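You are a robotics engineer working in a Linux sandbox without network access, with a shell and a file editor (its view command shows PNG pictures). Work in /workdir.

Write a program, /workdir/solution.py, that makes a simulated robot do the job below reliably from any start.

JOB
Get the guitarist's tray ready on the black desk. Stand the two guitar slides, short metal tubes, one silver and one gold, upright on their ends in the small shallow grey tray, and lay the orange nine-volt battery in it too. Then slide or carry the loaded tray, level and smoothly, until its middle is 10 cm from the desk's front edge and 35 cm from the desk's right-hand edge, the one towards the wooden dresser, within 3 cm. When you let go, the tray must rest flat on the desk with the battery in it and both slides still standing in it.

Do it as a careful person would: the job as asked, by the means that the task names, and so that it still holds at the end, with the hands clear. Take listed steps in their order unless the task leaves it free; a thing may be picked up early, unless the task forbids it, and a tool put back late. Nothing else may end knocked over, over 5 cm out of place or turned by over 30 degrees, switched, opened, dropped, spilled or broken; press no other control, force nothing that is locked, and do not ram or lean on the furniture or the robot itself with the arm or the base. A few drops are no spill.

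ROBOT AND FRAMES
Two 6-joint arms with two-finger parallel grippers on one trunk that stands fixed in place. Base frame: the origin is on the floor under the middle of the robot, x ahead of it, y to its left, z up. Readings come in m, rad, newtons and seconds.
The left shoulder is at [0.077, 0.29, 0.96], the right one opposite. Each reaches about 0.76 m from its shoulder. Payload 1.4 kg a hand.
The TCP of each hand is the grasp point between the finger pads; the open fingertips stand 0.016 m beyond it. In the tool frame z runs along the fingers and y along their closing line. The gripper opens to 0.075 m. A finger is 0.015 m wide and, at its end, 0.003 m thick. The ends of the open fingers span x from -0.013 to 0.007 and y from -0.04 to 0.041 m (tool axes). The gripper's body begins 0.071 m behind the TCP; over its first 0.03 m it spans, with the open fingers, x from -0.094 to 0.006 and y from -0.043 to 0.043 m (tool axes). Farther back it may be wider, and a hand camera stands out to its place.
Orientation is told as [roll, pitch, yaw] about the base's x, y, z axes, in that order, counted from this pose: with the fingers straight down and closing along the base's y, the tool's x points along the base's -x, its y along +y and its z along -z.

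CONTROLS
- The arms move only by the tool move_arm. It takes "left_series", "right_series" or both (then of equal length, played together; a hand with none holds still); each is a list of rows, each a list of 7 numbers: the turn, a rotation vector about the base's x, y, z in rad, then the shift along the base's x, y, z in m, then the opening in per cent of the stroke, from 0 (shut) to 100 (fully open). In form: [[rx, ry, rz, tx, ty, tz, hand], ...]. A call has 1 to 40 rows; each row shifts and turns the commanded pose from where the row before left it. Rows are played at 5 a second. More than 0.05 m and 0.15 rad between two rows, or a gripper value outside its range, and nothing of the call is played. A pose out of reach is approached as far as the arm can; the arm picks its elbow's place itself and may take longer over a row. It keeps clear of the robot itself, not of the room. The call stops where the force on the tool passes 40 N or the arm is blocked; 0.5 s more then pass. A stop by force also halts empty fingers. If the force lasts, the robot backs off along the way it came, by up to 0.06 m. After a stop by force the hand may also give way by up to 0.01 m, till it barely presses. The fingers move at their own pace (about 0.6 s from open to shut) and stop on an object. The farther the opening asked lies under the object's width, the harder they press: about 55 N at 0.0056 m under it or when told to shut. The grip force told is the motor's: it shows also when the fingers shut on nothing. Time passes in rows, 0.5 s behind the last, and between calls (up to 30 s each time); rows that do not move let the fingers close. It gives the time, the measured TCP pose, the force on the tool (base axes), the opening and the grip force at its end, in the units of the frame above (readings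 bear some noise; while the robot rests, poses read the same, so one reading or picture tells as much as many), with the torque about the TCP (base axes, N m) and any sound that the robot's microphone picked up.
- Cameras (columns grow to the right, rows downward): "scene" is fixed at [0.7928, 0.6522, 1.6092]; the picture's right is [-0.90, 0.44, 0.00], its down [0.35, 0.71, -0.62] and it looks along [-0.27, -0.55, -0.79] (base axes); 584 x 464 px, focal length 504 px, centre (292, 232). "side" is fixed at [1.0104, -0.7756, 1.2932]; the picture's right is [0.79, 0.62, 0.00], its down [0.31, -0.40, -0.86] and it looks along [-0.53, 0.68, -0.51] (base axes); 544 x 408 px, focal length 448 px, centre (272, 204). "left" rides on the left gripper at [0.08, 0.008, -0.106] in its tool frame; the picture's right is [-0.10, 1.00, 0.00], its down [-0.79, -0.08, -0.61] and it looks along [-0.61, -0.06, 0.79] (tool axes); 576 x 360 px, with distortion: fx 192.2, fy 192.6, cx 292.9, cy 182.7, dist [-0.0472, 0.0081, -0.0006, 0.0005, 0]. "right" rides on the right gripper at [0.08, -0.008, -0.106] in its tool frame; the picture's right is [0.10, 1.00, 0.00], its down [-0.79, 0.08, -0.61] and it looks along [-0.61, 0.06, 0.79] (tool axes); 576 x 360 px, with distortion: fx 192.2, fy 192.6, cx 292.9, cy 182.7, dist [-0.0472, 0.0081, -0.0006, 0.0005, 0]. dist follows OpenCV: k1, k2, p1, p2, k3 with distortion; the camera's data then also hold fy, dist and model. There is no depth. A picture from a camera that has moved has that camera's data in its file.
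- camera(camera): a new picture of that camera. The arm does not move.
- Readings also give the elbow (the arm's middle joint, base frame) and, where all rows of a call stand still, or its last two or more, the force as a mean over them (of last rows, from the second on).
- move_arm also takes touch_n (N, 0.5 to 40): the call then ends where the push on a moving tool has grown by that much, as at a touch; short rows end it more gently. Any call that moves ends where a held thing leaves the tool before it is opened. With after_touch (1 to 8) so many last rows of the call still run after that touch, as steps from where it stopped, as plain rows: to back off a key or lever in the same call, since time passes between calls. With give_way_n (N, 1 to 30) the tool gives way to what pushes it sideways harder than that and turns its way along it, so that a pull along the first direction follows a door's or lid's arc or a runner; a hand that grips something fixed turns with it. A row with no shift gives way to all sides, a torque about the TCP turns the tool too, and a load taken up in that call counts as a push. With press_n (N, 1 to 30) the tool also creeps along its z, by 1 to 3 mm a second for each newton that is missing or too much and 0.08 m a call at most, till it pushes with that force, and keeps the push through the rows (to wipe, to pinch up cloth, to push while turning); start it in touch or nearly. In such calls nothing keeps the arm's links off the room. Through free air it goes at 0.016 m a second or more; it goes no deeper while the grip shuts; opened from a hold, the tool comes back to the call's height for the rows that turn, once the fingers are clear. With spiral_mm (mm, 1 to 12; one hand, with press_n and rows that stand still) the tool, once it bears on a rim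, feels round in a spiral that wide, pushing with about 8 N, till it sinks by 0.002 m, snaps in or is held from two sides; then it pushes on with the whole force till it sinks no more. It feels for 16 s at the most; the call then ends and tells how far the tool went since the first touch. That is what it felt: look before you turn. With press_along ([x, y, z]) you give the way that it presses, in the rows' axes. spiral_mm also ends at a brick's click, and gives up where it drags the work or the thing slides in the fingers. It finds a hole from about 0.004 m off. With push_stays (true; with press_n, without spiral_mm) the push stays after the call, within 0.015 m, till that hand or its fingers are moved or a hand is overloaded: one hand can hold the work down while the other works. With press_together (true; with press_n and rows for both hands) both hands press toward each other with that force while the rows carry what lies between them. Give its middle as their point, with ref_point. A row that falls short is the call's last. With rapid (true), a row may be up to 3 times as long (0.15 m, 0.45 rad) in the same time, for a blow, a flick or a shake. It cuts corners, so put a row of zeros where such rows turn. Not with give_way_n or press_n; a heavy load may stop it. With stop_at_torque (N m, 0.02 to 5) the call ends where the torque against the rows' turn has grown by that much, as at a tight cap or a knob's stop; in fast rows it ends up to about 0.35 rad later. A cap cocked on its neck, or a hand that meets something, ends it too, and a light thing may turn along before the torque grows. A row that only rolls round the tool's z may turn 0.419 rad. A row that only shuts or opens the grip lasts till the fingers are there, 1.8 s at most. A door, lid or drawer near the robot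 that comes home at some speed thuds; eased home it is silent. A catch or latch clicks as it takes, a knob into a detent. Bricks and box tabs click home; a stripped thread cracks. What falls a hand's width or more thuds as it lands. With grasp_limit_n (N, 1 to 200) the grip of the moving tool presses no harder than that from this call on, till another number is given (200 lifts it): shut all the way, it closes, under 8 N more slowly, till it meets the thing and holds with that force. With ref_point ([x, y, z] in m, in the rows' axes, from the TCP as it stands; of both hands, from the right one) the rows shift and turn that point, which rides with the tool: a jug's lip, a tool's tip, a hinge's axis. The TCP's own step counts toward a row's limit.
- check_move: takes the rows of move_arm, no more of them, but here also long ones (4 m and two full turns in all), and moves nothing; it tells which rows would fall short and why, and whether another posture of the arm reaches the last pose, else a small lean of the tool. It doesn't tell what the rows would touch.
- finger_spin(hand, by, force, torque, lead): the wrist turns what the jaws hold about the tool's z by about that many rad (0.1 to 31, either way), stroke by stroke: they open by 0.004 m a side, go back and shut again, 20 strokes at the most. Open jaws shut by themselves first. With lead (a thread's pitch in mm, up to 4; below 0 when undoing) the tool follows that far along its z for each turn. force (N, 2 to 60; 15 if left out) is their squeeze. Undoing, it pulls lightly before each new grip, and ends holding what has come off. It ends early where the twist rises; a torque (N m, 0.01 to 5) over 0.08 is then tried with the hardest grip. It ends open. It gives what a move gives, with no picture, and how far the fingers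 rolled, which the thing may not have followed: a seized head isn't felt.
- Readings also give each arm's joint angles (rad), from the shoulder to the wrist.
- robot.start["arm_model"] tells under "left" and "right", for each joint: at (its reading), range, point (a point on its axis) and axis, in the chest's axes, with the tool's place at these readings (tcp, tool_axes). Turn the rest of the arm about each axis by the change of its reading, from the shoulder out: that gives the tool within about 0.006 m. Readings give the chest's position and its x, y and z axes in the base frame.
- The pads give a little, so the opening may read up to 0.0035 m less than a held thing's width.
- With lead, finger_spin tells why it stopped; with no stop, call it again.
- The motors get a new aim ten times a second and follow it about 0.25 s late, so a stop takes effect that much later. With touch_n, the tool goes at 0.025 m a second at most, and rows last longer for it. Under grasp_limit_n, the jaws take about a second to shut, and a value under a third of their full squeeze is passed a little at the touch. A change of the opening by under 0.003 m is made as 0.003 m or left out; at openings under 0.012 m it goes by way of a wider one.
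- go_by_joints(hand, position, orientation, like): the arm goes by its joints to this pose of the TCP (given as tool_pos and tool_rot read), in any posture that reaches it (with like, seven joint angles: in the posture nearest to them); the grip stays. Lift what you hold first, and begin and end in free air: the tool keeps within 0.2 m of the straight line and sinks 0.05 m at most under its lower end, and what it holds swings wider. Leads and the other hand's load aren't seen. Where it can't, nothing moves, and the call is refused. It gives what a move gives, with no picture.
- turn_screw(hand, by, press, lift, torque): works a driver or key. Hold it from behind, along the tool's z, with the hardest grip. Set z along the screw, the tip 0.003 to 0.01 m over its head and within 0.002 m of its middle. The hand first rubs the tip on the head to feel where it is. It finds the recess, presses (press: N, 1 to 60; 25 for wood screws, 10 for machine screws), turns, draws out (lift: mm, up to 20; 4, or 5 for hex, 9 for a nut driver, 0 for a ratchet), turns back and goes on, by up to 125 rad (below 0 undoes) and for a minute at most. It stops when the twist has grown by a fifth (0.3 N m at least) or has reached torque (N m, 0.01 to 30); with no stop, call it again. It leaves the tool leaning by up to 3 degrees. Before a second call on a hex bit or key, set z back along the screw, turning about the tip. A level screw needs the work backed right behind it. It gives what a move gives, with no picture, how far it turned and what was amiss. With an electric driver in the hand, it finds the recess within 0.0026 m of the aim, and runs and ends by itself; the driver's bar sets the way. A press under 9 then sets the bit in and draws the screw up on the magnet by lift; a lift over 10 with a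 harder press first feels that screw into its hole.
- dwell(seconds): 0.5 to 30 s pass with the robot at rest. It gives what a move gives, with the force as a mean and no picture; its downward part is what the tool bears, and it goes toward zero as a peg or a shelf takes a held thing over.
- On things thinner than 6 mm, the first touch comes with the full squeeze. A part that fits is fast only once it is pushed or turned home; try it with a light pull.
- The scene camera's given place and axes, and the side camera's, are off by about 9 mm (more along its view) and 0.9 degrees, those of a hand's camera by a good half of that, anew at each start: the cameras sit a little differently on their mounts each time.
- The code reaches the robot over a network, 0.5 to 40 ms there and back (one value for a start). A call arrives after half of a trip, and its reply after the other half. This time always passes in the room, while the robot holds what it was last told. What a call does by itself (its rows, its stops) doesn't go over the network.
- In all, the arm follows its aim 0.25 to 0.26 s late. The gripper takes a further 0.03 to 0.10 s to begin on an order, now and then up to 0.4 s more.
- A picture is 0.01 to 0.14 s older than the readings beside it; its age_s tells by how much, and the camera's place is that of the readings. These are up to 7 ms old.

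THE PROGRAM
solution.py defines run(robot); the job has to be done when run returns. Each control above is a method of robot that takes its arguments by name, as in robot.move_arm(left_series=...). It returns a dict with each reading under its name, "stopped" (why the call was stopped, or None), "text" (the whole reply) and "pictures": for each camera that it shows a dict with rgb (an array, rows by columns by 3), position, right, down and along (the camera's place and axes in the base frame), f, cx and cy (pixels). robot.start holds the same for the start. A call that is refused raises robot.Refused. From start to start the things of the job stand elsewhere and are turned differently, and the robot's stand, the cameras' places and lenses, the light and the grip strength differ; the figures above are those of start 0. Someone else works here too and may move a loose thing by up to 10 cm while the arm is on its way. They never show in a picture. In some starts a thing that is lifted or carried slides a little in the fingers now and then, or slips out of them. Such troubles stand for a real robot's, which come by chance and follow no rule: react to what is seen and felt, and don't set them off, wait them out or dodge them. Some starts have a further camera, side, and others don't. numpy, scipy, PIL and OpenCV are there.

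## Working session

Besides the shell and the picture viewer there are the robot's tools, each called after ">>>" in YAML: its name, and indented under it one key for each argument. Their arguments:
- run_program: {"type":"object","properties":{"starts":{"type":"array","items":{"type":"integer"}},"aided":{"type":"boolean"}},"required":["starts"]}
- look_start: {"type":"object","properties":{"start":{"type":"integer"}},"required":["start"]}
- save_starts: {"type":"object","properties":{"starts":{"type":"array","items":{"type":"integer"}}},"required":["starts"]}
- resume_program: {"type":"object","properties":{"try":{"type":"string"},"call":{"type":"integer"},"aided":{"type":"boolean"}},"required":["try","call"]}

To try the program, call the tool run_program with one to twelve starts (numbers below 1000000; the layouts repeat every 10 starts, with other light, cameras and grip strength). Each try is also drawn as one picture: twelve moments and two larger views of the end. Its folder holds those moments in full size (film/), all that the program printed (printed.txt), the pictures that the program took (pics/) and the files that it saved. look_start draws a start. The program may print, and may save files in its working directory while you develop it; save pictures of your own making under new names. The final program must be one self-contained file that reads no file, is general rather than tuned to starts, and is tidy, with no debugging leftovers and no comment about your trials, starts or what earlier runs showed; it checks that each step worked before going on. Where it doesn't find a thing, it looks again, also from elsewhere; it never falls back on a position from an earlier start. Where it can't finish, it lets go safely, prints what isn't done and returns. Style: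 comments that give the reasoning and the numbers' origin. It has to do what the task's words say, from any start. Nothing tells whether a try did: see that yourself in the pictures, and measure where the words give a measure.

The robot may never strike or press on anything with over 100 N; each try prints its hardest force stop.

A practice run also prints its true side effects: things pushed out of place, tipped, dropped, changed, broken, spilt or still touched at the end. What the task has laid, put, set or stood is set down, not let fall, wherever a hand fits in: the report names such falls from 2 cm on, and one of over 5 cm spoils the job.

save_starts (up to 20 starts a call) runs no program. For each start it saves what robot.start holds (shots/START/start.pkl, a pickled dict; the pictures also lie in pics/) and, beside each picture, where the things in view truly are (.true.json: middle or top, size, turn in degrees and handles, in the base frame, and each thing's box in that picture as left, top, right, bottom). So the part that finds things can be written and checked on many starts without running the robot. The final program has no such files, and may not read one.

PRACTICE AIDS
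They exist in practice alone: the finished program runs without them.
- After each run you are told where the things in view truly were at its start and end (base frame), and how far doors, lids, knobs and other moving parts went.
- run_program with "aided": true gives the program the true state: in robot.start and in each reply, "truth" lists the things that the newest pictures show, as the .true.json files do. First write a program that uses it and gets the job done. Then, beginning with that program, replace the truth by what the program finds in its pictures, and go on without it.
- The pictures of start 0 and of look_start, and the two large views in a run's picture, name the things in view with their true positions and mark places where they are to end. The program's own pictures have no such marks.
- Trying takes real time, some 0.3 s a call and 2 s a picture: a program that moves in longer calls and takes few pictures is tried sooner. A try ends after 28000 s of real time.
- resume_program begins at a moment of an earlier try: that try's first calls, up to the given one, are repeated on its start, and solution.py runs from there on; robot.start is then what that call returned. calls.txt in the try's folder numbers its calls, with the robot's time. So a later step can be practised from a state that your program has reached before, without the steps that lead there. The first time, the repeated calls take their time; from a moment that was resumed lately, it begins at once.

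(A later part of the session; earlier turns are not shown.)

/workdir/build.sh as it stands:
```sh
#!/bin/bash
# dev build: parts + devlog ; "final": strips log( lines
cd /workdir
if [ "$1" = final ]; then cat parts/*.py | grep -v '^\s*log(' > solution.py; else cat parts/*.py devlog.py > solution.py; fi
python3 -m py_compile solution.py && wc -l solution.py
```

>>> run_program:
  starts: [150,151,154,157,159]
  aided: true

```text
start 150: the program ran to its end; ended at 265 s after 196 calls; force stops 0; side effects: none; picture: runs/017_start150/film.png
truly, at the start (base frame, m): guitar slide middle [0.576, 0.049, 0.785], turned -177.0 degrees; cell tray middle [0.563, -0.114, 0.767], turned -90.0 degrees; guitar slide middle [0.558, 0.172, 0.785], turned -59.0 degrees; nine volt battery middle [0.559, 0.114, 0.768], turned 97.0 degrees; desk top top [0.545, -0.015, 0.76], turned -90.0 degrees; acoustic guitar low e tuning peg middle [0.31, -0.494, 1.045], turned to 0.0 degrees (shut -720.0, open 720.0); acoustic guitar a string tuning peg middle [0.319, -0.498, 1.084], turned to 0.0 degrees (shut -720.0, open 720.0); acoustic guitar d string tuning peg middle [0.329, -0.503, 1.124], turned to 0.0 degrees (shut -720.0, open 720.0); fader controller new button middle [0.74, 0.087, 0.802], slid to -0.0 (shut 0.0, open 0.002); click fader middle [0.705, -0.09, 0.802], slid to -0.0 (shut 0.0, open 0.1); fader controller play button middle [0.711, -0.189, 0.798], slid to -0.0 (shut 0.0, open 0.002)
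truly, at the end (base frame, m): guitar slide middle [0.576, -0.264, 0.789], turned -179.0 degrees; cell tray middle [0.559, -0.231, 0.767], turned -89.0 degrees; guitar slide middle [0.547, -0.253, 0.789], turned -89.0 degrees; nine volt battery middle [0.563, -0.212, 0.772], turned 152.0 degrees; desk top top [0.545, -0.015, 0.76], turned -90.0 degrees; acoustic guitar low e tuning peg middle [0.31, -0.494, 1.045], turned to 0.0 degrees (shut -720.0, open 720.0); acoustic guitar a string tuning peg middle [0.319, -0.498, 1.084], turned to 0.0 degrees (shut -720.0, open 720.0); acoustic guitar d string tuning peg middle [0.329, -0.503, 1.124], turned to 0.0 degrees (shut -720.0, open 720.0); acoustic guitar high e tuning peg middle [0.266, -0.599, 1.044], turned to -0.0 degrees (shut -720.0, open 720.0); acoustic guitar b string tuning peg middle [0.275, -0.603, 1.084], turned to -0.0 degrees (shut -720.0, open 720.0); acoustic guitar g string tuning peg middle [0.285, -0.608, 1.123], turned to -0.0 degrees (shut -720.0, open 720.0); fader controller play button middle [0.711, -0.189, 0.798], slid to -0.0 (shut 0.0, open 0.002); fader controller record button middle [0.722, -0.221, 0.799], slid to -0.0 (shut 0.0, open 0.002)
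truly, parts that move: acoustic guitar low e tuning peg turns from -720 (shut) to 720 (open) degrees: 0 at the start, 0 to 0 on the way, 0 at the end; acoustic guitar a string tuning peg turns from -720 (shut) to 720 (open) degrees: 0 at the start, 0 to 0 on the way, 0 at the end; acoustic guitar d string tuning peg turns from -720 (shut) to 720 (open) degrees: 0 at the start, 0 to 0 on the way, 0 at the end; fader controller new button slides from 0 (shut) to 2 (open) mm: -0 at the start, -0 to -0 on the way, -0 at the end; click fader slides from 0 (shut) to 100 (open) mm: -0 at the start, -0 to -0 on the way, -0 at the end; fader controller play button slides from 0 (shut) to 2 (open) mm: -0 at the start, -0 to -0 on the way, -0 at the end; acoustic guitar high e tuning peg turns from -720 (shut) to 720 (open) degrees: -0 at the start, -0 to -0 on the way, -0 at the end; acoustic guitar b string tuning peg turns from -720 (shut) to 720 (open) degrees: -0 at the start, -0 to -0 on the way, -0 at the end
the slide has slid in the fingers
Done: the loaded tray stands 0.5 cm from its place.
cpu 29.4

start 151: the program ran to its end; ended at 297 s after 210 calls; force stops 0; side effects: none; picture: runs/017_start151/film.png
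truly, at the start (base frame, m): guitar slide middle [0.507, 0.071, 0.785], turned 50.0 degrees; cell tray middle [0.518, -0.138, 0.767], turned -90.0 degrees; guitar slide middle [0.503, 0.128, 0.785], turned -109.0 degrees; nine volt battery middle [0.5, 0.299, 0.768], turned -145.0 degrees; desk top top [0.495, -0.065, 0.76], turned -90.0 degrees; click fader middle [0.655, -0.141, 0.802], slid to -0.0 (shut 0.0, open 0.1); fader controller rewind button middle [0.668, -0.206, 0.799], slid to -0.0 (shut 0.0, open 0.002); fader controller play button middle [0.661, -0.239, 0.798], slid to -0.0 (shut 0.0, open 0.002); desk pull-out board middle [0.64, -0.05, 0.717], slid to 0.0 (shut 0.0, open 0.26); bass fader middle [0.698, -0.066, 0.807], slid to 0.045 (shut 0.0, open 0.1); keys fader middle [0.702, -0.041, 0.807], slid to 0.05 (shut 0.0, open 0.1); echo fader middle [0.714, -0.114, 0.808], slid to 0.06 (shut 0.0, open 0.1); fader controller record button middle [0.672, -0.271, 0.799], slid to -0.0 (shut 0.0, open 0.002); fader controller new button middle [0.69, 0.037, 0.802], slid to -0.0 (shut 0.0, open 0.002); drums fader middle [0.723, -0.089, 0.809], slid to 0.07 (shut 0.0, open 0.1); guitar fader middle [0.716, -0.016, 0.809], slid to 0.065 (shut 0.0, open 0.1)
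truly, at the end (base frame, m): guitar slide middle [0.521, -0.325, 0.789], turned 52.0 degrees; cell tray middle [0.507, -0.288, 0.767], turned -90.0 degrees; guitar slide middle [0.494, -0.306, 0.789], turned -146.0 degrees; nine volt battery middle [0.514, -0.267, 0.772], turned 155.0 degrees; desk top top [0.495, -0.065, 0.76], turned -90.0 degrees; acoustic guitar low e tuning peg middle [0.26, -0.544, 1.045], turned to 0.0 degrees (shut -720.0, open 720.0); acoustic guitar a string tuning peg middle [0.269, -0.549, 1.084], turned to 0.0 degrees (shut -720.0, open 720.0); acoustic guitar d string tuning peg middle [0.279, -0.553, 1.124], turned to 0.0 degrees (shut -720.0, open 720.0); acoustic guitar high e tuning peg middle [0.216, -0.649, 1.044], turned to -0.0 degrees (shut -720.0, open 720.0); acoustic guitar b string tuning peg middle [0.225, -0.653, 1.084], turned to -0.0 degrees (shut -720.0, open 720.0); fader controller play button middle [0.661, -0.239, 0.798], slid to -0.0 (shut 0.0, open 0.002); fader controller record button middle [0.672, -0.271, 0.799], slid to -0.0 (shut 0.0, open 0.002); acoustic guitar g string tuning peg middle [0.235, -0.658, 1.123], turned to -0.0 degrees (shut -720.0, open 720.0); fader controller rewind button middle [0.668, -0.206, 0.799], slid to -0.0 (shut 0.0, open 0.002); click fader middle [0.655, -0.141, 0.802], slid to -0.0 (shut 0.0, open 0.1); fader controller marker button middle [0.708, -0.262, 0.803], slid to -0.0 (shut 0.0, open 0.002)
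truly, parts that move: click fader slides from 0 (shut) to 100 (open) mm: -0 at the start, -0 to -0 on the way, -0 at the end; fader controller rewind button slides from 0 (shut) to 2 (open) mm: -0 at the start, -0 to -0 on the way, -0 at the end; fader controller play button slides from 0 (shut) to 2 (open) mm: -0 at the start, -0 to -0 on the way, -0 at the end; desk pull-out board slides from 0 (shut) to 260 (open) mm: 0 at the start, 0 to 0 on the way, 0 at the end; bass fader slides from 0 (shut) to 100 (open) mm: 45 at the start, 45 to 45 on the way, 45 at the end; keys fader slides from 0 (shut) to 100 (open) mm: 50 at the start, 50 to 50 on the way, 50 at the end; echo fader slides from 0 (shut) to 100 (open) mm: 60 at the start, 60 to 60 on the way, 60 at the end; fader controller record button slides from 0 (shut) to 2 (open) mm: -0 at the start, -0 to -0 on the way, -0 at the end
the slide has slid in the fingers
the left arm was stopped: stopped in row 11 (left hand): the held thing left the tool; the commanded pose is now the measured one
the battery has moved
Done: the loaded tray stands 0.2 cm from its place.
cpu 30.9

start 154: the program ran to its end; ended at 238 s after 151 calls; force stops 0; side effects: none; picture: runs/017_start154/film.png
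truly, at the start (base frame, m): guitar slide middle [0.505, 0.093, 0.785], turned -93.0 degrees; cell tray middle [0.508, -0.004, 0.767], turned -90.0 degrees; guitar slide middle [0.503, 0.16, 0.785], turned -131.0 degrees; nine volt battery middle [0.487, 0.214, 0.768], turned -6.0 degrees; desk top top [0.495, -0.015, 0.76], turned -90.0 degrees; acoustic guitar low e tuning peg middle [0.26, -0.494, 1.045], turned to 0.0 degrees (shut -720.0, open 720.0); fader controller new button middle [0.69, 0.087, 0.802], slid to -0.0 (shut 0.0, open 0.002); click fader middle [0.655, -0.091, 0.802], slid to -0.0 (shut 0.0, open 0.1); desk pull-out board middle [0.64, 0.0, 0.717], slid to 0.0 (shut 0.0, open 0.26)
truly, at the end (base frame, m): guitar slide middle [0.516, -0.269, 0.789], turned -102.0 degrees; cell tray middle [0.506, -0.23, 0.767], turned -90.0 degrees; guitar slide middle [0.495, -0.253, 0.789], turned -144.0 degrees; nine volt battery middle [0.508, -0.206, 0.772], turned -6.0 degrees; desk top top [0.495, -0.015, 0.76], turned -90.0 degrees; acoustic guitar low e tuning peg middle [0.26, -0.494, 1.045], turned to 0.0 degrees (shut -720.0, open 720.0); fader controller record button middle [0.672, -0.221, 0.799], slid to -0.0 (shut 0.0, open 0.002); fader controller play button middle [0.661, -0.189, 0.798], slid to -0.0 (shut 0.0, open 0.002); fader controller rewind button middle [0.668, -0.156, 0.799], slid to -0.0 (shut 0.0, open 0.002); computer mouse middle [0.695, -0.432, 0.777], turned -82.0 degrees; fader controller marker button middle [0.708, -0.212, 0.803], slid to -0.0 (shut 0.0, open 0.002); click fader middle [0.655, -0.091, 0.802], slid to -0.0 (shut 0.0, open 0.1); fader controller stop button middle [0.707, -0.175, 0.803], slid to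 -0.0 (shut 0.0, open 0.002); laptop space bar middle [0.74, 0.386, 0.799], slid to -0.0 (shut 0.0, open 0.002)
truly, parts that move: acoustic guitar low e tuning peg turns from -720 (shut) to 720 (open) degrees: 0 at the start, 0 to 0 on the way, 0 at the end; fader controller new button slides from 0 (shut) to 2 (open) mm: -0 at the start, -0 to -0 on the way, -0 at the end; click fader slides from 0 (shut) to 100 (open) mm: -0 at the start, -0 to -0 on the way, -0 at the end; desk pull-out board slides from 0 (shut) to 260 (open) mm: 0 at the start, 0 to 0 on the way, 0 at the end; fader controller record button slides from 0 (shut) to 2 (open) mm: -0 at the start, -0 to -0 on the way, -0 at the end; fader controller play button slides from 0 (shut) to 2 (open) mm: -0 at the start, -0 to -0 on the way, -0 at the end; fader controller rewind button slides from 0 (shut) to 2 (open) mm: -0 at the start, -0 to -0 on the way, -0 at the end; fader controller marker button slides from 0 (shut) to 2 (open) mm: -0 at the start, -0 to -0 on the way, -0 at the end
the slide has slid in the fingers
Done: the loaded tray stands 0.3 cm from its place.
cpu 29.4

start 157: the program ran to its end; ended at 271 s after 182 calls; force stops 0; side effects: none; picture: runs/017_start157/film.png
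truly, at the start (base frame, m): guitar slide middle [0.502, -0.003, 0.785], turned 123.0 degrees; cell tray middle [0.5, -0.184, 0.767], turned -90.0 degrees; guitar slide middle [0.495, 0.075, 0.785], turned -71.0 degrees; nine volt battery middle [0.436, 0.31, 0.768], turned 112.0 degrees; desk top top [0.495, -0.065, 0.76], turned -90.0 degrees; click fader middle [0.655, -0.141, 0.802], slid to -0.0 (shut 0.0, open 0.1); fader controller rewind button middle [0.668, -0.206, 0.799], slid to -0.0 (shut 0.0, open 0.002); fader controller play button middle [0.661, -0.239, 0.798], slid to -0.0 (shut 0.0, open 0.002); fader controller record button middle [0.672, -0.271, 0.799], slid to -0.0 (shut 0.0, open 0.002); desk pull-out board middle [0.64, -0.05, 0.717], slid to 0.0 (shut 0.0, open 0.26); bass fader middle [0.698, -0.066, 0.807], slid to 0.045 (shut 0.0, open 0.1); fader controller stop button middle [0.707, -0.225, 0.803], slid to -0.0 (shut 0.0, open 0.002); echo fader middle [0.714, -0.114, 0.808], slid to 0.06 (shut 0.0, open 0.1); keys fader middle [0.702, -0.041, 0.807], slid to 0.05 (shut 0.0, open 0.1)
truly, at the end (base frame, m): guitar slide middle [0.522, -0.317, 0.789], turned 146.0 degrees; cell tray middle [0.507, -0.282, 0.767], turned -84.0 degrees; guitar slide middle [0.495, -0.302, 0.789], turned 145.0 degrees; nine volt battery middle [0.507, -0.266, 0.772], turned 144.0 degrees; desk top top [0.495, -0.065, 0.76], turned -90.0 degrees; acoustic guitar low e tuning peg middle [0.26, -0.544, 1.045], turned to 0.0 degrees (shut -720.0, open 720.0); acoustic guitar a string tuning peg middle [0.269, -0.549, 1.084], turned to 0.0 degrees (shut -720.0, open 720.0); acoustic guitar high e tuning peg middle [0.216, -0.649, 1.044], turned to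 -0.0 degrees (shut -720.0, open 720.0); acoustic guitar g string tuning peg middle [0.235, -0.658, 1.123], turned to -0.0 degrees (shut -720.0, open 720.0); fader controller play button middle [0.661, -0.239, 0.798], slid to -0.0 (shut 0.0, open 0.002); fader controller record button middle [0.672, -0.271, 0.799], slid to -0.0 (shut 0.0, open 0.002); fader controller rewind button middle [0.668, -0.206, 0.799], slid to -0.0 (shut 0.0, open 0.002); click fader middle [0.655, -0.141, 0.802], slid to -0.0 (shut 0.0, open 0.1); fader controller marker button middle [0.708, -0.262, 0.803], slid to -0.0 (shut 0.0, open 0.002); fader controller stop button middle [0.707, -0.225, 0.803], slid to -0.0 (shut 0.0, open 0.002); laptop space bar middle [0.74, 0.336, 0.799], slid to -0.0 (shut 0.0, open 0.002)
truly, parts that move: click fader slides from 0 (shut) to 100 (open) mm: -0 at the start, -0 to -0 on the way, -0 at the end; fader controller rewind button slides from 0 (shut) to 2 (open) mm: -0 at the start, -0 to -0 on the way, -0 at the end; fader controller play button slides from 0 (shut) to 2 (open) mm: -0 at the start, -0 to -0 on the way, -0 at the end; fader controller record button slides from 0 (shut) to 2 (open) mm: -0 at the start, -0 to -0 on the way, -0 at the end; desk pull-out board slides from 0 (shut) to 260 (open) mm: 0 at the start, 0 to 0 on the way, 0 at the end; bass fader slides from 0 (shut) to 100 (open) mm: 45 at the start, 45 to 45 on the way, 45 at the end; fader controller stop button slides from 0 (shut) to 2 (open) mm: -0 at the start, -0 to -0 on the way, -0 at the end; echo fader slides from 0 (shut) to 100 (open) mm: 60 at the start, 60 to 60 on the way, 60 at the end
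the slide has slid in the fingers
the slide has slid in the fingers
Done: the loaded tray stands 0.6 cm from its place.
cpu 29.7

start 159: the program ran to its end; ended at 375 s after 262 calls; force stops 0; side effects: none; picture: runs/017_start159/film.png
truly, at the start (base frame, m): guitar slide middle [0.5, 0.053, 0.785], turned 64.0 degrees; cell tray middle [0.516, -0.131, 0.767], turned -90.0 degrees; guitar slide middle [0.505, 0.144, 0.785], turned 75.0 degrees; nine volt battery middle [0.47, 0.252, 0.768], turned 49.0 degrees; desk top top [0.495, -0.015, 0.76], turned -90.0 degrees; acoustic guitar low e tuning peg middle [0.26, -0.494, 1.045], turned to 0.0 degrees (shut -720.0, open 720.0); acoustic guitar a string tuning peg middle [0.269, -0.499, 1.084], turned to 0.0 degrees (shut -720.0, open 720.0); click fader middle [0.655, -0.091, 0.802], slid to -0.0 (shut 0.0, open 0.1); fader controller play button middle [0.661, -0.189, 0.798], slid to -0.0 (shut 0.0, open 0.002); fader controller rewind button middle [0.668, -0.156, 0.799], slid to -0.0 (shut 0.0, open 0.002); acoustic guitar d string tuning peg middle [0.279, -0.503, 1.124], turned to 0.0 degrees (shut -720.0, open 720.0); fader controller record button middle [0.672, -0.221, 0.799], slid to -0.0 (shut 0.0, open 0.002); fader controller new button middle [0.69, 0.087, 0.802], slid to -0.0 (shut 0.0, open 0.002); fader controller stop button middle [0.707, -0.175, 0.803], slid to -0.0 (shut 0.0, open 0.002); desk pull-out board middle [0.64, 0.0, 0.717], slid to 0.0 (shut 0.0, open 0.26); bass fader middle [0.698, -0.016, 0.807], slid to 0.045 (shut 0.0, open 0.1)
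truly, at the end (base frame, m): guitar slide middle [0.523, -0.275, 0.789], turned 64.0 degrees; cell tray middle [0.51, -0.235, 0.767], turned -90.0 degrees; guitar slide middle [0.494, -0.238, 0.789], turned 81.0 degrees; nine volt battery middle [0.51, -0.215, 0.772], turned -48.0 degrees; desk top top [0.495, -0.015, 0.76], turned -90.0 degrees; acoustic guitar low e tuning peg middle [0.26, -0.494, 1.045], turned to 0.0 degrees (shut -720.0, open 720.0); acoustic guitar a string tuning peg middle [0.269, -0.499, 1.084], turned to 0.0 degrees (shut -720.0, open 720.0); acoustic guitar d string tuning peg middle [0.279, -0.503, 1.124], turned to 0.0 degrees (shut -720.0, open 720.0); acoustic guitar high e tuning peg middle [0.216, -0.599, 1.044], turned to -0.0 degrees (shut -720.0, open 720.0); acoustic guitar b string tuning peg middle [0.225, -0.603, 1.084], turned to -0.0 degrees (shut -720.0, open 720.0); acoustic guitar g string tuning peg middle [0.235, -0.608, 1.123], turned to -0.0 degrees (shut -720.0, open 720.0); fader controller record button middle [0.672, -0.221, 0.799], slid to -0.0 (shut 0.0, open 0.002); fader controller play button middle [0.661, -0.189, 0.798], slid to -0.0 (shut 0.0, open 0.002); fader controller rewind button middle [0.668, -0.156, 0.799], slid to -0.0 (shut 0.0, open 0.002); computer mouse middle [0.695, -0.432, 0.777], turned -82.0 degrees; fader controller marker button middle [0.708, -0.212, 0.803], slid to -0.0 (shut 0.0, open 0.002)
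truly, parts that move: acoustic guitar low e tuning peg turns from -720 (shut) to 720 (open) degrees: 0 at the start, 0 to 0 on the way, 0 at the end; acoustic guitar a string tuning peg turns from -720 (shut) to 720 (open) degrees: 0 at the start, 0 to 0 on the way, 0 at the end; click fader slides from 0 (shut) to 100 (open) mm: -0 at the start, -0 to -0 on the way, -0 at the end; fader controller play button slides from 0 (shut) to 2 (open) mm: -0 at the start, -0 to -0 on the way, -0 at the end; fader controller rewind button slides from 0 (shut) to 2 (open) mm: -0 at the start, -0 to -0 on the way, -0 at the end; acoustic guitar d string tuning peg turns from -720 (shut) to 720 (open) degrees: 0 at the start, 0 to 0 on the way, 0 at the end; fader controller record button slides from 0 (shut) to 2 (open) mm: -0 at the start, -0 to -0 on the way, -0 at the end; fader controller new button slides from 0 (shut) to 2 (open) mm: -0 at the start, -0 to -0 on the way, -0 at the end
the slide has slid in the fingers
the slide has slid in the fingers
the slide has slid in the fingers
the right hand is held up by something
the slide has moved
the battery has slid in the fingers
Done: the loaded tray stands 0.3 cm from its place.
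cpu 39.5
```

```bash
cd /workdir; ./build.sh; awk '/FAULT/{f=1} f' runs/017_start159/dev.txt | grep "PRINT\|grip\|transfer\|put\|lower\|held" | cut -c1-100 | head -40; python3 tr.py 017_start159 50 135 | cut -c1-140 | awk 'NR%1==0' | head -70
```

```text
1379 solution.py
[77 125s] PRINT FAULT at -9
[81 128s] held 0.99 0.67 [ -0.1   0.6 -12.3] 0.61
[81 128s] PRINT the slide has slid in the fingers
[81 128s] put 7.5 [-21.  15.]
[84 131s] held 0.84 0.77 [  0.   -0.1 -12.9] 0.53
[84 131s] PRINT the slide has slid in the fingers
[85 131s] held 0.77 0.77 [-0.7 -0.1  0.2] 0.77
[86 132s] lower [ 1.1 -1.3  0.4]
[88 135s] lowered [-1.9  0.5 -0.1]
[102 160s] transfer slide direct 5.6 pick 5.6 put 7.1 right
[109 171s] grip slide(498 -86 786|16) err(-1 0 -3) tilt 0 width 23.8
[109 171s] put 7.7 [-21.  12.]
[111 173s] held 1.28 0.38 [4.  1.  4.5] 1.28
[111 173s] PRINT the slide has slid in the fingers
[111 173s] put 7.7 [-21.  12.]
[113 175s] held 1.34 0.43 [ 0.5 -0.  -0.3] 1.34
[115 178s] held 1.36 0.42 [-0.   0.2 -0.1] 1.36
[120 183s] held 1.28 0.41 [-0.1  0.  -0. ] 1.28
[125 187s] held 1.30 0.42 [-0.1  0.   0.1] 1.30
[128 193s] PRINT the right hand is held up by something
[129 193s] held 1.33 0.42 [ 0.1 -0.2 -0.1] 1.33
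[131 195s] held 1.25 0.42 [ 0.2 -0.1 -0.2] 1.25
[133 198s] held 1.39 0.43 [-0.   0.1  0. ] 1.39
[133 198s] PRINT the slide has moved
[135 200s] held 1.36 0.43 [-0.  -0.1  0. ] 1.36
[138 204s] lower [ 1.1 -0.3 -0.3]
[139 205s] lowered [-0.4 -0.6  1.6]
[146 213s] transfer slide direct 5.3 pick 7.4 put 5.3 right
[155 225s] grip slide(501 -253 781|7) err(0 -1 -4) tilt 0 width 23.8
[155 225s] put 4.8 [-3. 15.]
[157 227s] held 1.35 0.46 [1.3 0.1 2.7] 1.35
[159 230s] held 1.23 0.46 [-0.7 -0.4  0.7] 1.23
[161 231s] held 1.15 0.45 [-0.  -0.   0.1] 1.15
[163 234s] held 1.26 0.45 [ 0.1 -0.1 -0. ] 1.26
[165 236s] held 1.30 0.45 [-0.4 -0.2  0.3] 1.30
[169 239s] held 1.26 0.45 [-0.1 -0.1  0.1] 1.26
[172 241s] held 1.25 0.45 [-0.   0.1 -0. ] 1.25
[175 245s] lower [ 0.   0.4 -1.2]
[177 248s] lowered [-1.1 -0.4  1.7]
[182 253s] transfer battery direct -2.7 pick 7.4 put 1.5 right
50 r 2 tool [ 527. -171.  811.] y48 l23 cmd-read [3. 2. 9.] reach 100 F [ 4.  0. -2.] ('slide', [527.0, -171.0, 808.0], 0)
52 r 5 tool [ 527. -170.  794.] y48 l23 cmd-read [-1.  1. -4.] reach 102 F [ 2. -0.  1.] ('slide', [527.0, -170.0, 792.0], 0)
53 r 2 tool [ 527. -170.  794.] y48 l23 cmd-read [3. 2. 7.] reach 103 F [ 9.  2. -3.] ('slide', [527.0, -170.0, 790.0], 0)
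54 r 2 tool [ 526. -169.  794.] y48 l23 cmd-read [ 6.  2. 12.] reach 103 F [-3. -1. -2.] ('slide', [526.0, -170.0, 791.0], 0)
55 r 3 tool [ 529. -169.  792.] y48 l23 cmd-read [ 3.  1. -1.] reach 103 F [-4. -1.  0.] ('slide', [530.0, -169.0, 790.0], 0)
56 r 2 tool [ 529. -169.  791.] y48 l23 cmd-read [-1.  1. -2.] reach 103 F [-2. -1.  0.] ('slide', [529.0, -170.0, 789.0], 0)
57 r 1 tool [ 529. -170.  791.] y48 l23 cmd-read [-1.  1. -2.] reach 103 F [-1. -1.  2.] ('slide', [530.0, -170.0, 789.0], 0)
58 r 7 tool [ 529. -169.  832.] y48 l23 cmd-read [ 4.  2. 12.] reach 95 F [-2. -0. -3.] ('slide', [530.0, -170.0, 789.0], 0)
59 r 5 tool [ 500. -202.  892.] y48 l24 cmd-read [-2. -2.  5.] reach 108 F [5. 2. 1.] ('slide', [530.0, -170.0, 789.0], 0)
60 r 1 tool [ 499. -203.  891.] y48 l23 cmd-read [-1. -1.  6.] reach 109 F [4. 1. 0.] ('slide', [530.0, -170.0, 789.0], 0)
62 r 16 tool [ 340. -330.  971.] y0 l13 cmd-read [-2. -1.  3.] reach 102 F [2. 2. 1.] ('slide', [530.0, -170.0, 789.0], 0)
63 l 13 tool [461. 164. 889.] y-18 l43 cmd-read [-1. -1. -5.] reach 151 F [1. 1. 2.] ('slide', [505.0, 144.0, 785.0], 0)
64 l 11 tool [504. 150. 830.] y-18 l43 cmd-read [ 4. -2. -1.] reach 151 F [-3.  2.  1.] ('slide', [505.0, 144.0, 785.0], 0)
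66 l 2 tool [506. 143. 832.] y-18 l44 cmd-read [ 1. -2. -3.] reach 148 F [ 3. -0.  1.] ('slide', [505.0, 144.0, 785.0], 0)
67 l 2 tool [504. 143. 831.] y-18 l43 cmd-read [-3. -1. -5.] reach 147 F [-4.  3.  1.] ('slide', [505.0, 144.0, 785.0], 0)
69 l 7 tool [503. 141. 787.] y-18 l43 cmd-read [-3.  1. -6.] reach 146 F [-1.  1.  3.] ('slide', [505.0, 144.0, 785.0], 0)
71 l 1 tool [503. 141. 787.] y-18 l43 cmd-read [-2.  0. -5.] reach 146 F [1. 0. 1.] ('slide', [505.0, 142.0, 785.0], 0)
72 l 5 tool [501. 142. 817.] y-18 l43 cmd-read [ 6. -3. 11.] reach 147 F [ 3. -0. -5.] ('slide', [502.0, 143.0, 814.0], 1)
74 l 26 tool [498. -49. 813.] y-34 l42 cmd-read [ 3. -5.  1.] reach 79 F [-4.  4.  0.] ('slide', [500.0, -48.0, 810.0], 1)
75 l 2 tool [501. -54. 817.] y-34 l43 cmd-read [ 1. -4. -0.] reach 79 F [-4.  4. -1.] ('slide', [503.0, -53.0, 814.0], 1)
77 l 4 tool [498. -74. 813.] y-37 l42 cmd-read [ 2. -4.  0.] reach 73 F [-4.  5.  0.] ('slide', [500.0, -73.0, 810.0], 1)
78 l 1 tool [498. -74. 814.] y-37 l43 cmd-read [ 1. -4. -0.] reach 73 F [-2.  3.  1.] ('slide', [500.0, -74.0, 799.0], 5)
79 l 1 tool [498. -75. 815.] y-37 l42 cmd-read [ 1. -3. -1.] reach 73 F [-7.  7.  1.] ('slide', [500.0, -74.0, 799.0], 1)
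80 l 3 tool [498. -85. 814.] y-37 l42 cmd-read [ 2. -3. -0.] reach 70 F [-6.  7.  2.] ('slide', [499.0, -84.0, 799.0], 1)
82 l 3 tool [495. -84. 822.] y-37 l42 cmd-read [ 6. -6. 19.] reach 70 F [-0.  1. -5.] ('slide', [497.0, -83.0, 805.0], 2)
83 l 2 tool [498. -86. 829.] y-37 l43 cmd-read [ 6. -5. 17.] reach 70 F [ 6. -5. -3.] ('slide', [500.0, -86.0, 799.0], 7)
86 l 3 tool [497. -85. 821.] y-37 l43 cmd-read [ 1. -0. -5.] reach 70 F [0. 0. 2.] ('slide', [499.0, -85.0, 792.0], 7)
87 l 4 tool [498. -86. 819.] y-37 l43 cmd-read [ 0. -0. -8.] reach 70 F [-2.  1.  2.] ('slide', [500.0, -86.0, 790.0], 7)
88 l 3 tool [500. -87. 818.] y-37 l44 cmd-read [ -2.   0. -10.] reach 70 F [-5.  5.  3.] ('slide', [502.0, -88.0, 790.0], 6)
89 l 1 tool [499. -87. 817.] y-37 l44 cmd-read [-1.  1. -9.] reach 69 F [-1.  3.  2.] ('slide', [499.0, -85.0, 789.0], 0)
90 l 7 tool [500. -87. 859.] y-37 l44 cmd-read [ 2. -3. 13.] reach 70 F [ 0.  1. -3.] ('slide', [499.0, -85.0, 789.0], 0)
91 l 5 tool [463. -60. 920.] y-37 l44 cmd-read [-2.  1.  4.] reach 68 F [ 4. -4. -1.] ('slide', [499.0, -85.0, 789.0], 0)
92 l 1 tool [463. -60. 920.] y-37 l44 cmd-read [-2.  1.  4.] reach 68 F [ 4. -2.  0.] ('slide', [499.0, -85.0, 789.0], 0)
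94 l 22 tool [340. 331. 970.] y-0 l12 cmd-read [1. 1. 0.] reach 87 F [-4. -2. -1.] ('ttery', [470.0, 252.0, 768.0], 0)
95 r 15 tool [ 470. -100.  899.] y-5 l28 cmd-read [ 2.  3. -0.] reach 110 F [-4. -4. -1.] ('slide', [499.0, -85.0, 789.0], 0)
97 r 10 tool [478. -21. 885.] y20 l38 cmd-read [ 0.  2. -2.] reach 84 F [-1. -2.  1.] ('slide', [499.0, -85.0, 789.0], 0)
99 r 15 tool [ 420. -159.  910.] y-20 l18 cmd-read [-1. -1.  5.] reach 132 F [4. 3. 0.] ('slide', [499.0, -85.0, 789.0], 0)
101 r 17 tool [420. -41. 938.] y30 l30 cmd-read [2. 5. 1.] reach 82 F [-2. -2. -1.] ('slide', [499.0, -85.0, 789.0], 0)
103 r 10 tool [453. -94. 893.] y14 l8 cmd-read [ 2. -1. -1.] reach 60 F [-10.  -5.  -1.] ('slide', [499.0, -85.0, 789.0], 0)
104 r 11 tool [499. -83. 837.] y14 l9 cmd-read [ 0. -2. -3.] reach 36 F [-8. -3. -1.] ('slide', [499.0, -85.0, 789.0], 0)
105 r 2 tool [497. -84. 836.] y14 l8 cmd-read [ 0. -2. -3.] reach 36 F [-7. -3. -1.] ('slide', [499.0, -85.0, 789.0], 0)
107 r 7 tool [499. -85. 795.] y15 l8 cmd-read [-3. -3. -7.] reach 44 F [6. 3. 0.] ('slide', [499.0, -85.0, 789.0], 0)
109 r 1 tool [496. -88. 791.] y16 l8 cmd-read [ 0. -1. -3.] reach 46 F [-1. -0.  2.] ('slide', [499.0, -86.0, 789.0], 0)
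110 r 5 tool [495. -88. 811.] y16 l7 cmd-read [ 5.  2. 14.] reach 41 F [-1. -0. -4.] ('slide', [498.0, -87.0, 808.0], 1)
112 r 6 tool [494. -88. 845.] y16 l7 cmd-read [ 5.  1. 15.] reach 34 F [ 0.  1. -3.] ('slide', [497.0, -87.0, 842.0], 1)
114 r 10 tool [ 503. -152.  844.] y12 l8 cmd-read [ 2. -1. 10.] reach 53 F [ 5.  2. -0.] ('slide', [507.0, -150.0, 841.0], 0)
116 r 6 tool [ 503. -153.  815.] y12 l8 cmd-read [ -1.  -2. -12.] reach 62 F [2. 1. 5.] ('slide', [507.0, -151.0, 814.0], 1)
117 r 2 tool [ 503. -153.  815.] y12 l8 cmd-read [ -1.  -2. -17.] reach 62 F [2. 2. 7.] ('slide', [507.0, -151.0, 814.0], 1)
118 r 2 tool [ 503. -153.  814.] y11 l8 cmd-read [ -1.  -2. -20.] reach 62 F [-6. -1.  6.] ('slide', [507.0, -151.0, 814.0], 1)
119 r 2 tool [ 503. -153.  814.] y11 l8 cmd-read [ -0.  -2. -22.] reach 62 F [-6. -0.  8.] ('slide', [507.0, -151.0, 814.0], 1)
121 r 2 tool [ 503. -153.  814.] y12 l9 cmd-read [  0.  -1. -11.] reach 66 F [4. 2. 7.] ('slide', [506.0, -151.0, 813.0], 1)
122 r 2 tool [ 502. -153.  813.] y12 l9 cmd-read [ -3.  -3. -16.] reach 66 F [-4. -1.  5.] ('slide', [506.0, -151.0, 813.0], 1)
123 r 2 tool [ 501. -152.  812.] y12 l8 cmd-read [ -5.  -4. -18.] reach 66 F [-2.  0.  6.] ('slide', [505.0, -151.0, 811.0], 1)
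124 r 2 tool [ 500. -153.  810.] y12 l8 cmd-read [ -5.  -4. -18.] reach 67 F [-5. -0.  6.] ('slide', [504.0, -151.0, 810.0], 1)
126 r 6 tool [ 500. -153.  808.] y12 l8 cmd-read [ -4.  -4. -28.] reach 67 F [-4. -0. 10.] ('slide', [504.0, -151.0, 809.0], 1)
127 r 5 tool [ 500. -154.  808.] y12 l8 cmd-read [ -5.  -5. -35.] reach 67 F [-3. -0. 12.] ('slide', [504.0, -151.0, 809.0], 1)
128 r 6 tool [ 493. -155.  818.] y12 l6 cmd-read [ 7.  2. 15.] reach 64 F [-0. -1. -3.] ('slide', [497.0, -154.0, 815.0], 1)
130 r 6 tool [ 494. -186.  813.] y9 l7 cmd-read [ 3. -2.  9.] reach 76 F [ 4.  1. -1.] ('slide', [497.0, -184.0, 811.0], 1)
132 r 10 tool [ 496. -254.  808.] y1 l8 cmd-read [ 3. -1.  8.] reach 92 F [ 4.  1. -2.] ('slide', [500.0, -253.0, 805.0], 1)
134 r 2 tool [ 495. -254.  808.] y1 l8 cmd-read [ 5. -0. 12.] reach 93 F [ 1.  0. -3.] ('slide', [499.0, -253.0, 805.0], 1)
```

```bash
cd /workdir; ls; wc -l parts/*.py; cat build.sh
```

```text
__pycache__
ba.py
ba2.py
build.sh
devlog.py
ed.py
ev.py
exp3.py
exp4.py
fault.py
fbuild.sh
fing.py
fing2.py
geo.py
gt.py
gt2.py
gt3.py
gt4.py
gt5.py
kin.py
lag.py
mont.py
parts
parts_v1
parts_v2
parts_v3
parts_v4
pics
plot.py
runs
shots
show.py
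show2.py
slips.py
solution.py
start0
t1.py
t10.py
t11.py
t12.py
t13.py
t14.py
t15.py
t16.py
t17.py
t17b.py
t18.py
t19.py
t2.py
t20.py
t20b.py
t21.py
t22.py
t23.py
t24.py
t25.py
t26.py
t27.py
t28.py
t3.py
t4.py
t5.py
t6.py
t7.py
t8.py
t9.py
tm.py
tm2.py
tmp
tr.py
tv.py
tv_old.py
viz.py
   92 parts/a_base.py
  119 parts/b_view.py
   80 parts/c_calib.py
  166 parts/d_arm.py
  262 parts/e_things.py
  201 parts/f_plan.py
  413 parts/g_job.py
 1333 total
#!/bin/bash
# dev build: parts + devlog ; "final": strips log( lines
cd /workdir
if [ "$1" = final ]; then cat parts/*.py | grep -v '^\s*log(' > solution.py; else cat parts/*.py devlog.py > solution.py; fi
python3 -m py_compile solution.py && wc -l solution.py
```

```bash
cd /workdir; cat parts/a_base.py parts/b_view.py parts/c_calib.py
```

```text
from functools import cached_property

import cv2
import numpy as np
from scipy.ndimage import maximum_filter
from scipy.optimize import least_squares
from scipy.spatial.transform import Rotation

UP = np.array([0.0, 0.0, 1.0])
STROKE = 0.075                     # the gripper's full opening


class Trouble(Exception):
    """A step did not work; the message says what."""


class Changed(Trouble):
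    """A picture shows that things no longer stand as they did when the step was planned."""


# ---------------------------------------------------------------- poses (4 x 4)

def pose(position=(0, 0, 0), rotation=np.eye(3)):
    """One pose, or a stack of them where the arguments are stacks."""
    position, rotation = np.asarray(position, float), np.asarray(rotation)
    out = np.zeros(np.broadcast_shapes(position.shape[:-1], rotation.shape[:-2]) + (4, 4))
    out[..., :3, :3], out[..., :3, 3], out[..., 3, 3] = rotation, position, 1
    return out


def frame(position, axes):
    """A pose from its x, y and z axes, which may be rounded."""
    return pose(position, Rotation.from_matrix(np.transpose(axes)).as_matrix())


def turn(rotvec):
    return Rotation.from_rotvec(rotvec).as_matrix()


def turn_z(angle):
    return turn(np.multiply.outer(angle, UP))


def rotvec_between(start, end):
    return Rotation.from_matrix(end[:3, :3] @ start[:3, :3].T).as_rotvec()


def apply(poses, points):
    return points @ np.swapaxes(poses[..., :3, :3], -1, -2) + poses[..., None, :3, 3]


def shifted(frame, by):
    return pose(frame[..., :3, 3] + by, frame[..., :3, :3])


def apart(a, b):
    return np.linalg.norm((a - b)[:3, 3])


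def unit(v):
    return v / (np.linalg.norm(v, axis=-1, keepdims=True) + 1e-12)


def heading(frame):
    return np.arctan2(frame[1, 0], frame[0, 0])


def wrap(angle, period=2 * np.pi):
    return (angle + period / 2) % period - period / 2


FINGERS_DOWN = np.diag([-1.0, 1.0, -1.0])


def leaning(yaw, lean):
    """Tool axes with a level closing line and the fingers leaning out towards yaw."""
    return turn_z(yaw) @ turn(np.multiply.outer(lean, [0, -1, 0])) @ FINGERS_DOWN


def climb(score, start, spread, tries=250, rounds=10):
    """Maximise a vectorised score by the cross-entropy method: (best argument, its score)."""
    rng = np.random.default_rng(0)
    best, cover = np.array(start, float), np.diag(np.square(spread))
    for _ in range(rounds):
        batch = rng.multivariate_normal(best, cover, tries)
        batch[0] = best
        values = score(batch)
        order = np.argsort(-values)[:tries // 10]
        best, cover = batch[order[0]], 0.7 * np.cov(batch[order].T) + 0.15 * cover
    return best, values[order[0]]


# ---------------------------------------------------------------- pictures

def edge_field(channels):
    """Edge direction (as a doubled angle) times edge strength over its surroundings.

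    Dividing by the local strength plus the picture's grain makes a dark tube on the dark
    desk count like a bright one, whatever the camera's gain.
    """
    smooth = cv2.GaussianBlur(channels, (0, 0), 0.7)
    gx, gy = cv2.Sobel(smooth, -1, 1, 0), cv2.Sobel(smooth, -1, 0, 1)
    size = np.sqrt((gx * gx + gy * gy).sum(2))
    scale = size * (cv2.GaussianBlur(size, (0, 0), 2.5) + np.median(size)) + 1e-6
    return np.dstack([(gx * gx - gy * gy).sum(2) / scale, (2 * gx * gy).sum(2) / scale])


def sample(image, pixels):
    flat = pixels.reshape(-1, pixels.shape[-2], 2).astype(np.float32)
    parts = [cv2.remap(image, flat[i:i + 30000], None, cv2.INTER_LINEAR)
             for i in range(0, len(flat), 30000)]      # remap takes under 32767 rows
    return np.concatenate(parts).reshape(pixels.shape[:-1] + image.shape[2:])


class View:
    """A hand camera's picture with the arm's readings at that moment."""

    def __init__(self, arm, picture):
        self.arm, self.joints, self.width = arm, arm.joints, arm.width
        self.matrix = np.array([[picture["f"], 0, picture["cx"]],
                                [0, picture.get("fy", picture["f"]), picture["cy"]], [0, 0, 1]])
        self.dist = np.array(picture.get("dist", np.zeros(5)), float)
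        # The square root evens out the grain between dark and bright parts.
        self.colour = np.sqrt(picture["rgb"].astype(np.float32) + 4)
        self.edges = edge_field(self.colour)
        self.soft_edges = cv2.GaussianBlur(self.edges, (0, 0), 1.5)

    @cached_property
    def free(self):
        """1 where the picture shows the room, 0 where the gripper hides it."""
        mask = np.ones(self.edges.shape[:2], np.float32)
        for part in gripper_blocks(self.width):
            pixels = self.project(part, self.arm.mount)
            cv2.fillConvexPoly(mask, cv2.convexHull(pixels.round().astype(np.int32)), 0)
        mask[[0, -1]] = mask[:, [0, -1]] = 0
        return cv2.erode(mask, np.ones((5, 5)))

    @cached_property
    def tool(self):
        return self.arm.true_pose(self.joints)

    @cached_property
    def camera(self):
        return self.tool @ self.arm.mount

    def steepness(self, point):
        """At how many degrees the camera looks down on the point."""
        return np.degrees(np.arcsin(unit(self.camera[:3, 3] - point)[2]))

    def project(self, points, camera=None):
        camera = self.camera if camera is None else camera
        local = ((points - camera[:3, 3]) @ camera[:3, :3]).astype(np.float32)
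        depth = np.maximum(local[..., 2], 1e-3)
        x, y = local[..., 0] / depth, local[..., 1] / depth
        r = np.minimum(x * x + y * y, 5)        # the lens model folds back far outside the picture
        k1, k2, p1, p2, k3 = self.dist.tolist()
        gain = 1 + r * (k1 + r * (k2 + r * k3))
        (fx, _, cx), (_, fy, cy), _ = self.matrix.tolist()
        return np.stack([fx * (x * gain + 2 * p1 * x * y + p2 * (r + 2 * x * x)) + cx,
                         fy * (y * gain + p1 * (r + 2 * y * y) + 2 * p2 * x * y) + cy], -1)

    def rays(self, pixels):
        """Unit rays through these pixels, in the camera's axes."""
        flat = cv2.undistortPointsIter(np.array(pixels, float).reshape(-1, 1, 2), self.matrix,
                                       self.dist, None, None, (cv2.TERM_CRITERIA_COUNT, 20, 0))
        return unit(np.c_[flat[:, 0], np.ones(len(flat))])

    def edge_support(self, poses, outline, edges, camera=None):
        """For each pose and outline point: how well an edge runs along it."""
        points, tangents = outline
        pixels = self.project(apply(poses, points), camera)
        along = unit(self.project(apply(poses, points + 0.001 * tangents), camera) - pixels)
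        field = sample(edges, pixels)
        u, v = along[..., 0], along[..., 1]
        return (v * v - u * u) * field[..., 0] - 2 * u * v * field[..., 1]


# ---------------------------------------------------------------- outlines

def outline_of(curves):
    """Polylines as (points, unit tangents), one for each segment."""
    return (np.concatenate([(c[1:] + c[:-1]) / 2 for c in curves]),
            np.concatenate([unit(c[1:] - c[:-1]) for c in curves]))


def arc(radius, z, middle, half_angle, count):
    angles = middle + np.linspace(-half_angle, half_angle, count + 1)
    return np.c_[radius * np.cos(angles), radius * np.sin(angles), np.full(count + 1, z)]


def finger_outline(width):
    """The three long edges of each finger in the tool frame, traced from the hand camera."""
    inner = [(0.007, 0, 0.0085), (0.007, 0.003, -0.0455)]
    back = [(-0.0088, 0, 0.0105), (-0.043, 0.0025, -0.0265)]
    outer_tip = [(0.007, 0.0039, 0.0095), (0.007, 0.0057, -0.0055)]
    outer = [(0.007, 0.0057, -0.0055), (0.007, 0.0207, -0.0455)]
    return outline_of([(np.linspace(*ends, count) + [0, width / 2, 0]) * [1, side, 1]
                       for side in (-1, 1)
                       for ends, count in ((inner, 16), (back, 14), (outer_tip, 6), (outer, 16))])


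def gripper_blocks(width):
    """Corner points of convex blocks that cover the fingers and the body (tool frame)."""
    finger = np.array([(0.009, 0, 0.018), (-0.010, 0, 0.018), (0.009, 0.005, 0.018),
                       (0.009, 0.030, -0.060), (0.009, 0, -0.075), (-0.090, 0, -0.060),
                       (-0.090, 0.010, -0.075)]) + [0, width / 2, 0]
    body = np.array([(x, y, z) for x in (-0.09, 0.009) for y in (-0.052, 0.052)
                     for z in (-0.052, -0.11)])
    return finger, finger * [1, -1, 1], body


# ---------------------------------------------------------------- calibration

def fit_mount(arm, views):
    """Find where the camera sits relative to the fingers.

    The fingers keep their place in the picture while the room moves, so in the mean of the
    views' edge fields only they remain.
    """
    edges = np.mean([view.edges for view in views], 0)
    outline = finger_outline(views[0].width)

    def score(shifts, field):
        return views[0].edge_support(pose(-shifts), outline, field, arm.mount).mean(-1)

    blurred = cv2.GaussianBlur(edges, (0, 0), 2)
    shift, _ = climb(lambda s: score(s, blurred), np.zeros(3), [0.007] * 3, 3000, 5)
    shift, support = climb(lambda s: score(s, edges), shift, [0.002] * 3, 600)
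    arm.mount = shifted(arm.mount, shift)
    return support


def matched_rays(views):
    """Rays to the same spots of the room from pairs of views: (view, view, rays, rays)."""
    sift, found = cv2.SIFT_create(1000, contrastThreshold=0.015), []
    for view in views:
        grey = cv2.normalize(view.colour.mean(2), None, 0, 255, cv2.NORM_MINMAX, cv2.CV_8U)
        spots, looks = sift.detectAndCompute(grey, cv2.erode(view.free, np.ones((9, 9))).astype(np.uint8))
        found.append((view.rays([s.pt for s in spots]), np.sqrt(looks / looks.sum(1, keepdims=True))))
    pairs = []
    for i, (rays_i, looks_i) in enumerate(found):
        for j, (rays_j, looks_j) in enumerate(found[:i]):
            index = np.array([(a.queryIdx, a.trainIdx)
                              for a, b in cv2.BFMatcher().knnMatch(looks_i, looks_j, 2)
                              if a.distance < 0.8 * b.distance])
            if len(index) >= 15:
                pairs.append((i, j, rays_i[index[:, 0]], rays_j[index[:, 1]]))
    return pairs


def fit_joints(arm, views):
    """Find the joints' offsets and the camera's small turn on its mount.

    Two rays to one spot must lie in a plane with the line between the two cameras. The
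    offsets are those for which the matched rays of all pairs of views do.
    """
    pairs, mount = matched_rays(views), arm.mount
    # Expected sizes (rad): the wrist's three joints carry most of the stated 2 to 6 degrees.
    expected = np.array([0.01, 0.01, 0.01, 0.06, 0.06, 0.06, 0.008, 0.008, 0.008])
    first = np.concatenate([np.full(len(a), i) for i, _, a, _ in pairs])
    second = np.concatenate([np.full(len(a), j) for _, j, a, _ in pairs])
    rays = [np.concatenate([pair[k] for pair in pairs]) for k in (2, 3)]

    def misses(x):
        """How far each match is from its plane, in pixels."""
        arm.offsets, arm.mount = x[:6], pose(rotation=turn(x[6:])) @ mount
        cameras = np.array([arm.true_pose(view.joints) @ arm.mount for view in views])
        a, b = (np.einsum("nij,nj->ni", cameras[k, :3, :3], r) for k, r in zip((first, second), rays))
        base = unit(cameras[first, :3, 3] - cameras[second, :3, 3])
        across = np.cross(base, a), np.cross(base, b)
        scale = np.sqrt(sum((c * c).sum(1) for c in across))
        return views[0].matrix[0, 0] * (across[0] * b).sum(1) / scale

    x = np.zeros(9)
    for tolerance in (8, 4, 2, 1, 0.6, 0.6):       # px; false matches lose their weight step by step
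        weight = 1 / (1 + (misses(x) / tolerance) ** 2) / tolerance
        # The matches of a view share its errors, so they count far less than their number.
        x = least_squares(lambda x: np.r_[0.3 * weight * misses(x), x / expected], x,
                          x_scale=expected, max_nfev=4).x
    return (np.abs(misses(x)) < 1).sum()



def calibrate(arm, views):
    mount = arm.mount
    fingers, matches = fit_mount(arm, views), fit_joints(arm, views)
    log("calib", arm.side, "%.2f" % fingers, matches, np.degrees(arm.offsets).round(1))
    # Sound views give the fingers a support of 1 or more, and over 500 matches that agree.
    if fingers < 0.7 or matches < 150:
        arm.mount, arm.offsets = mount, np.zeros(6)
        raise Trouble(f"the {arm.side} camera's pictures do not fit together")
```

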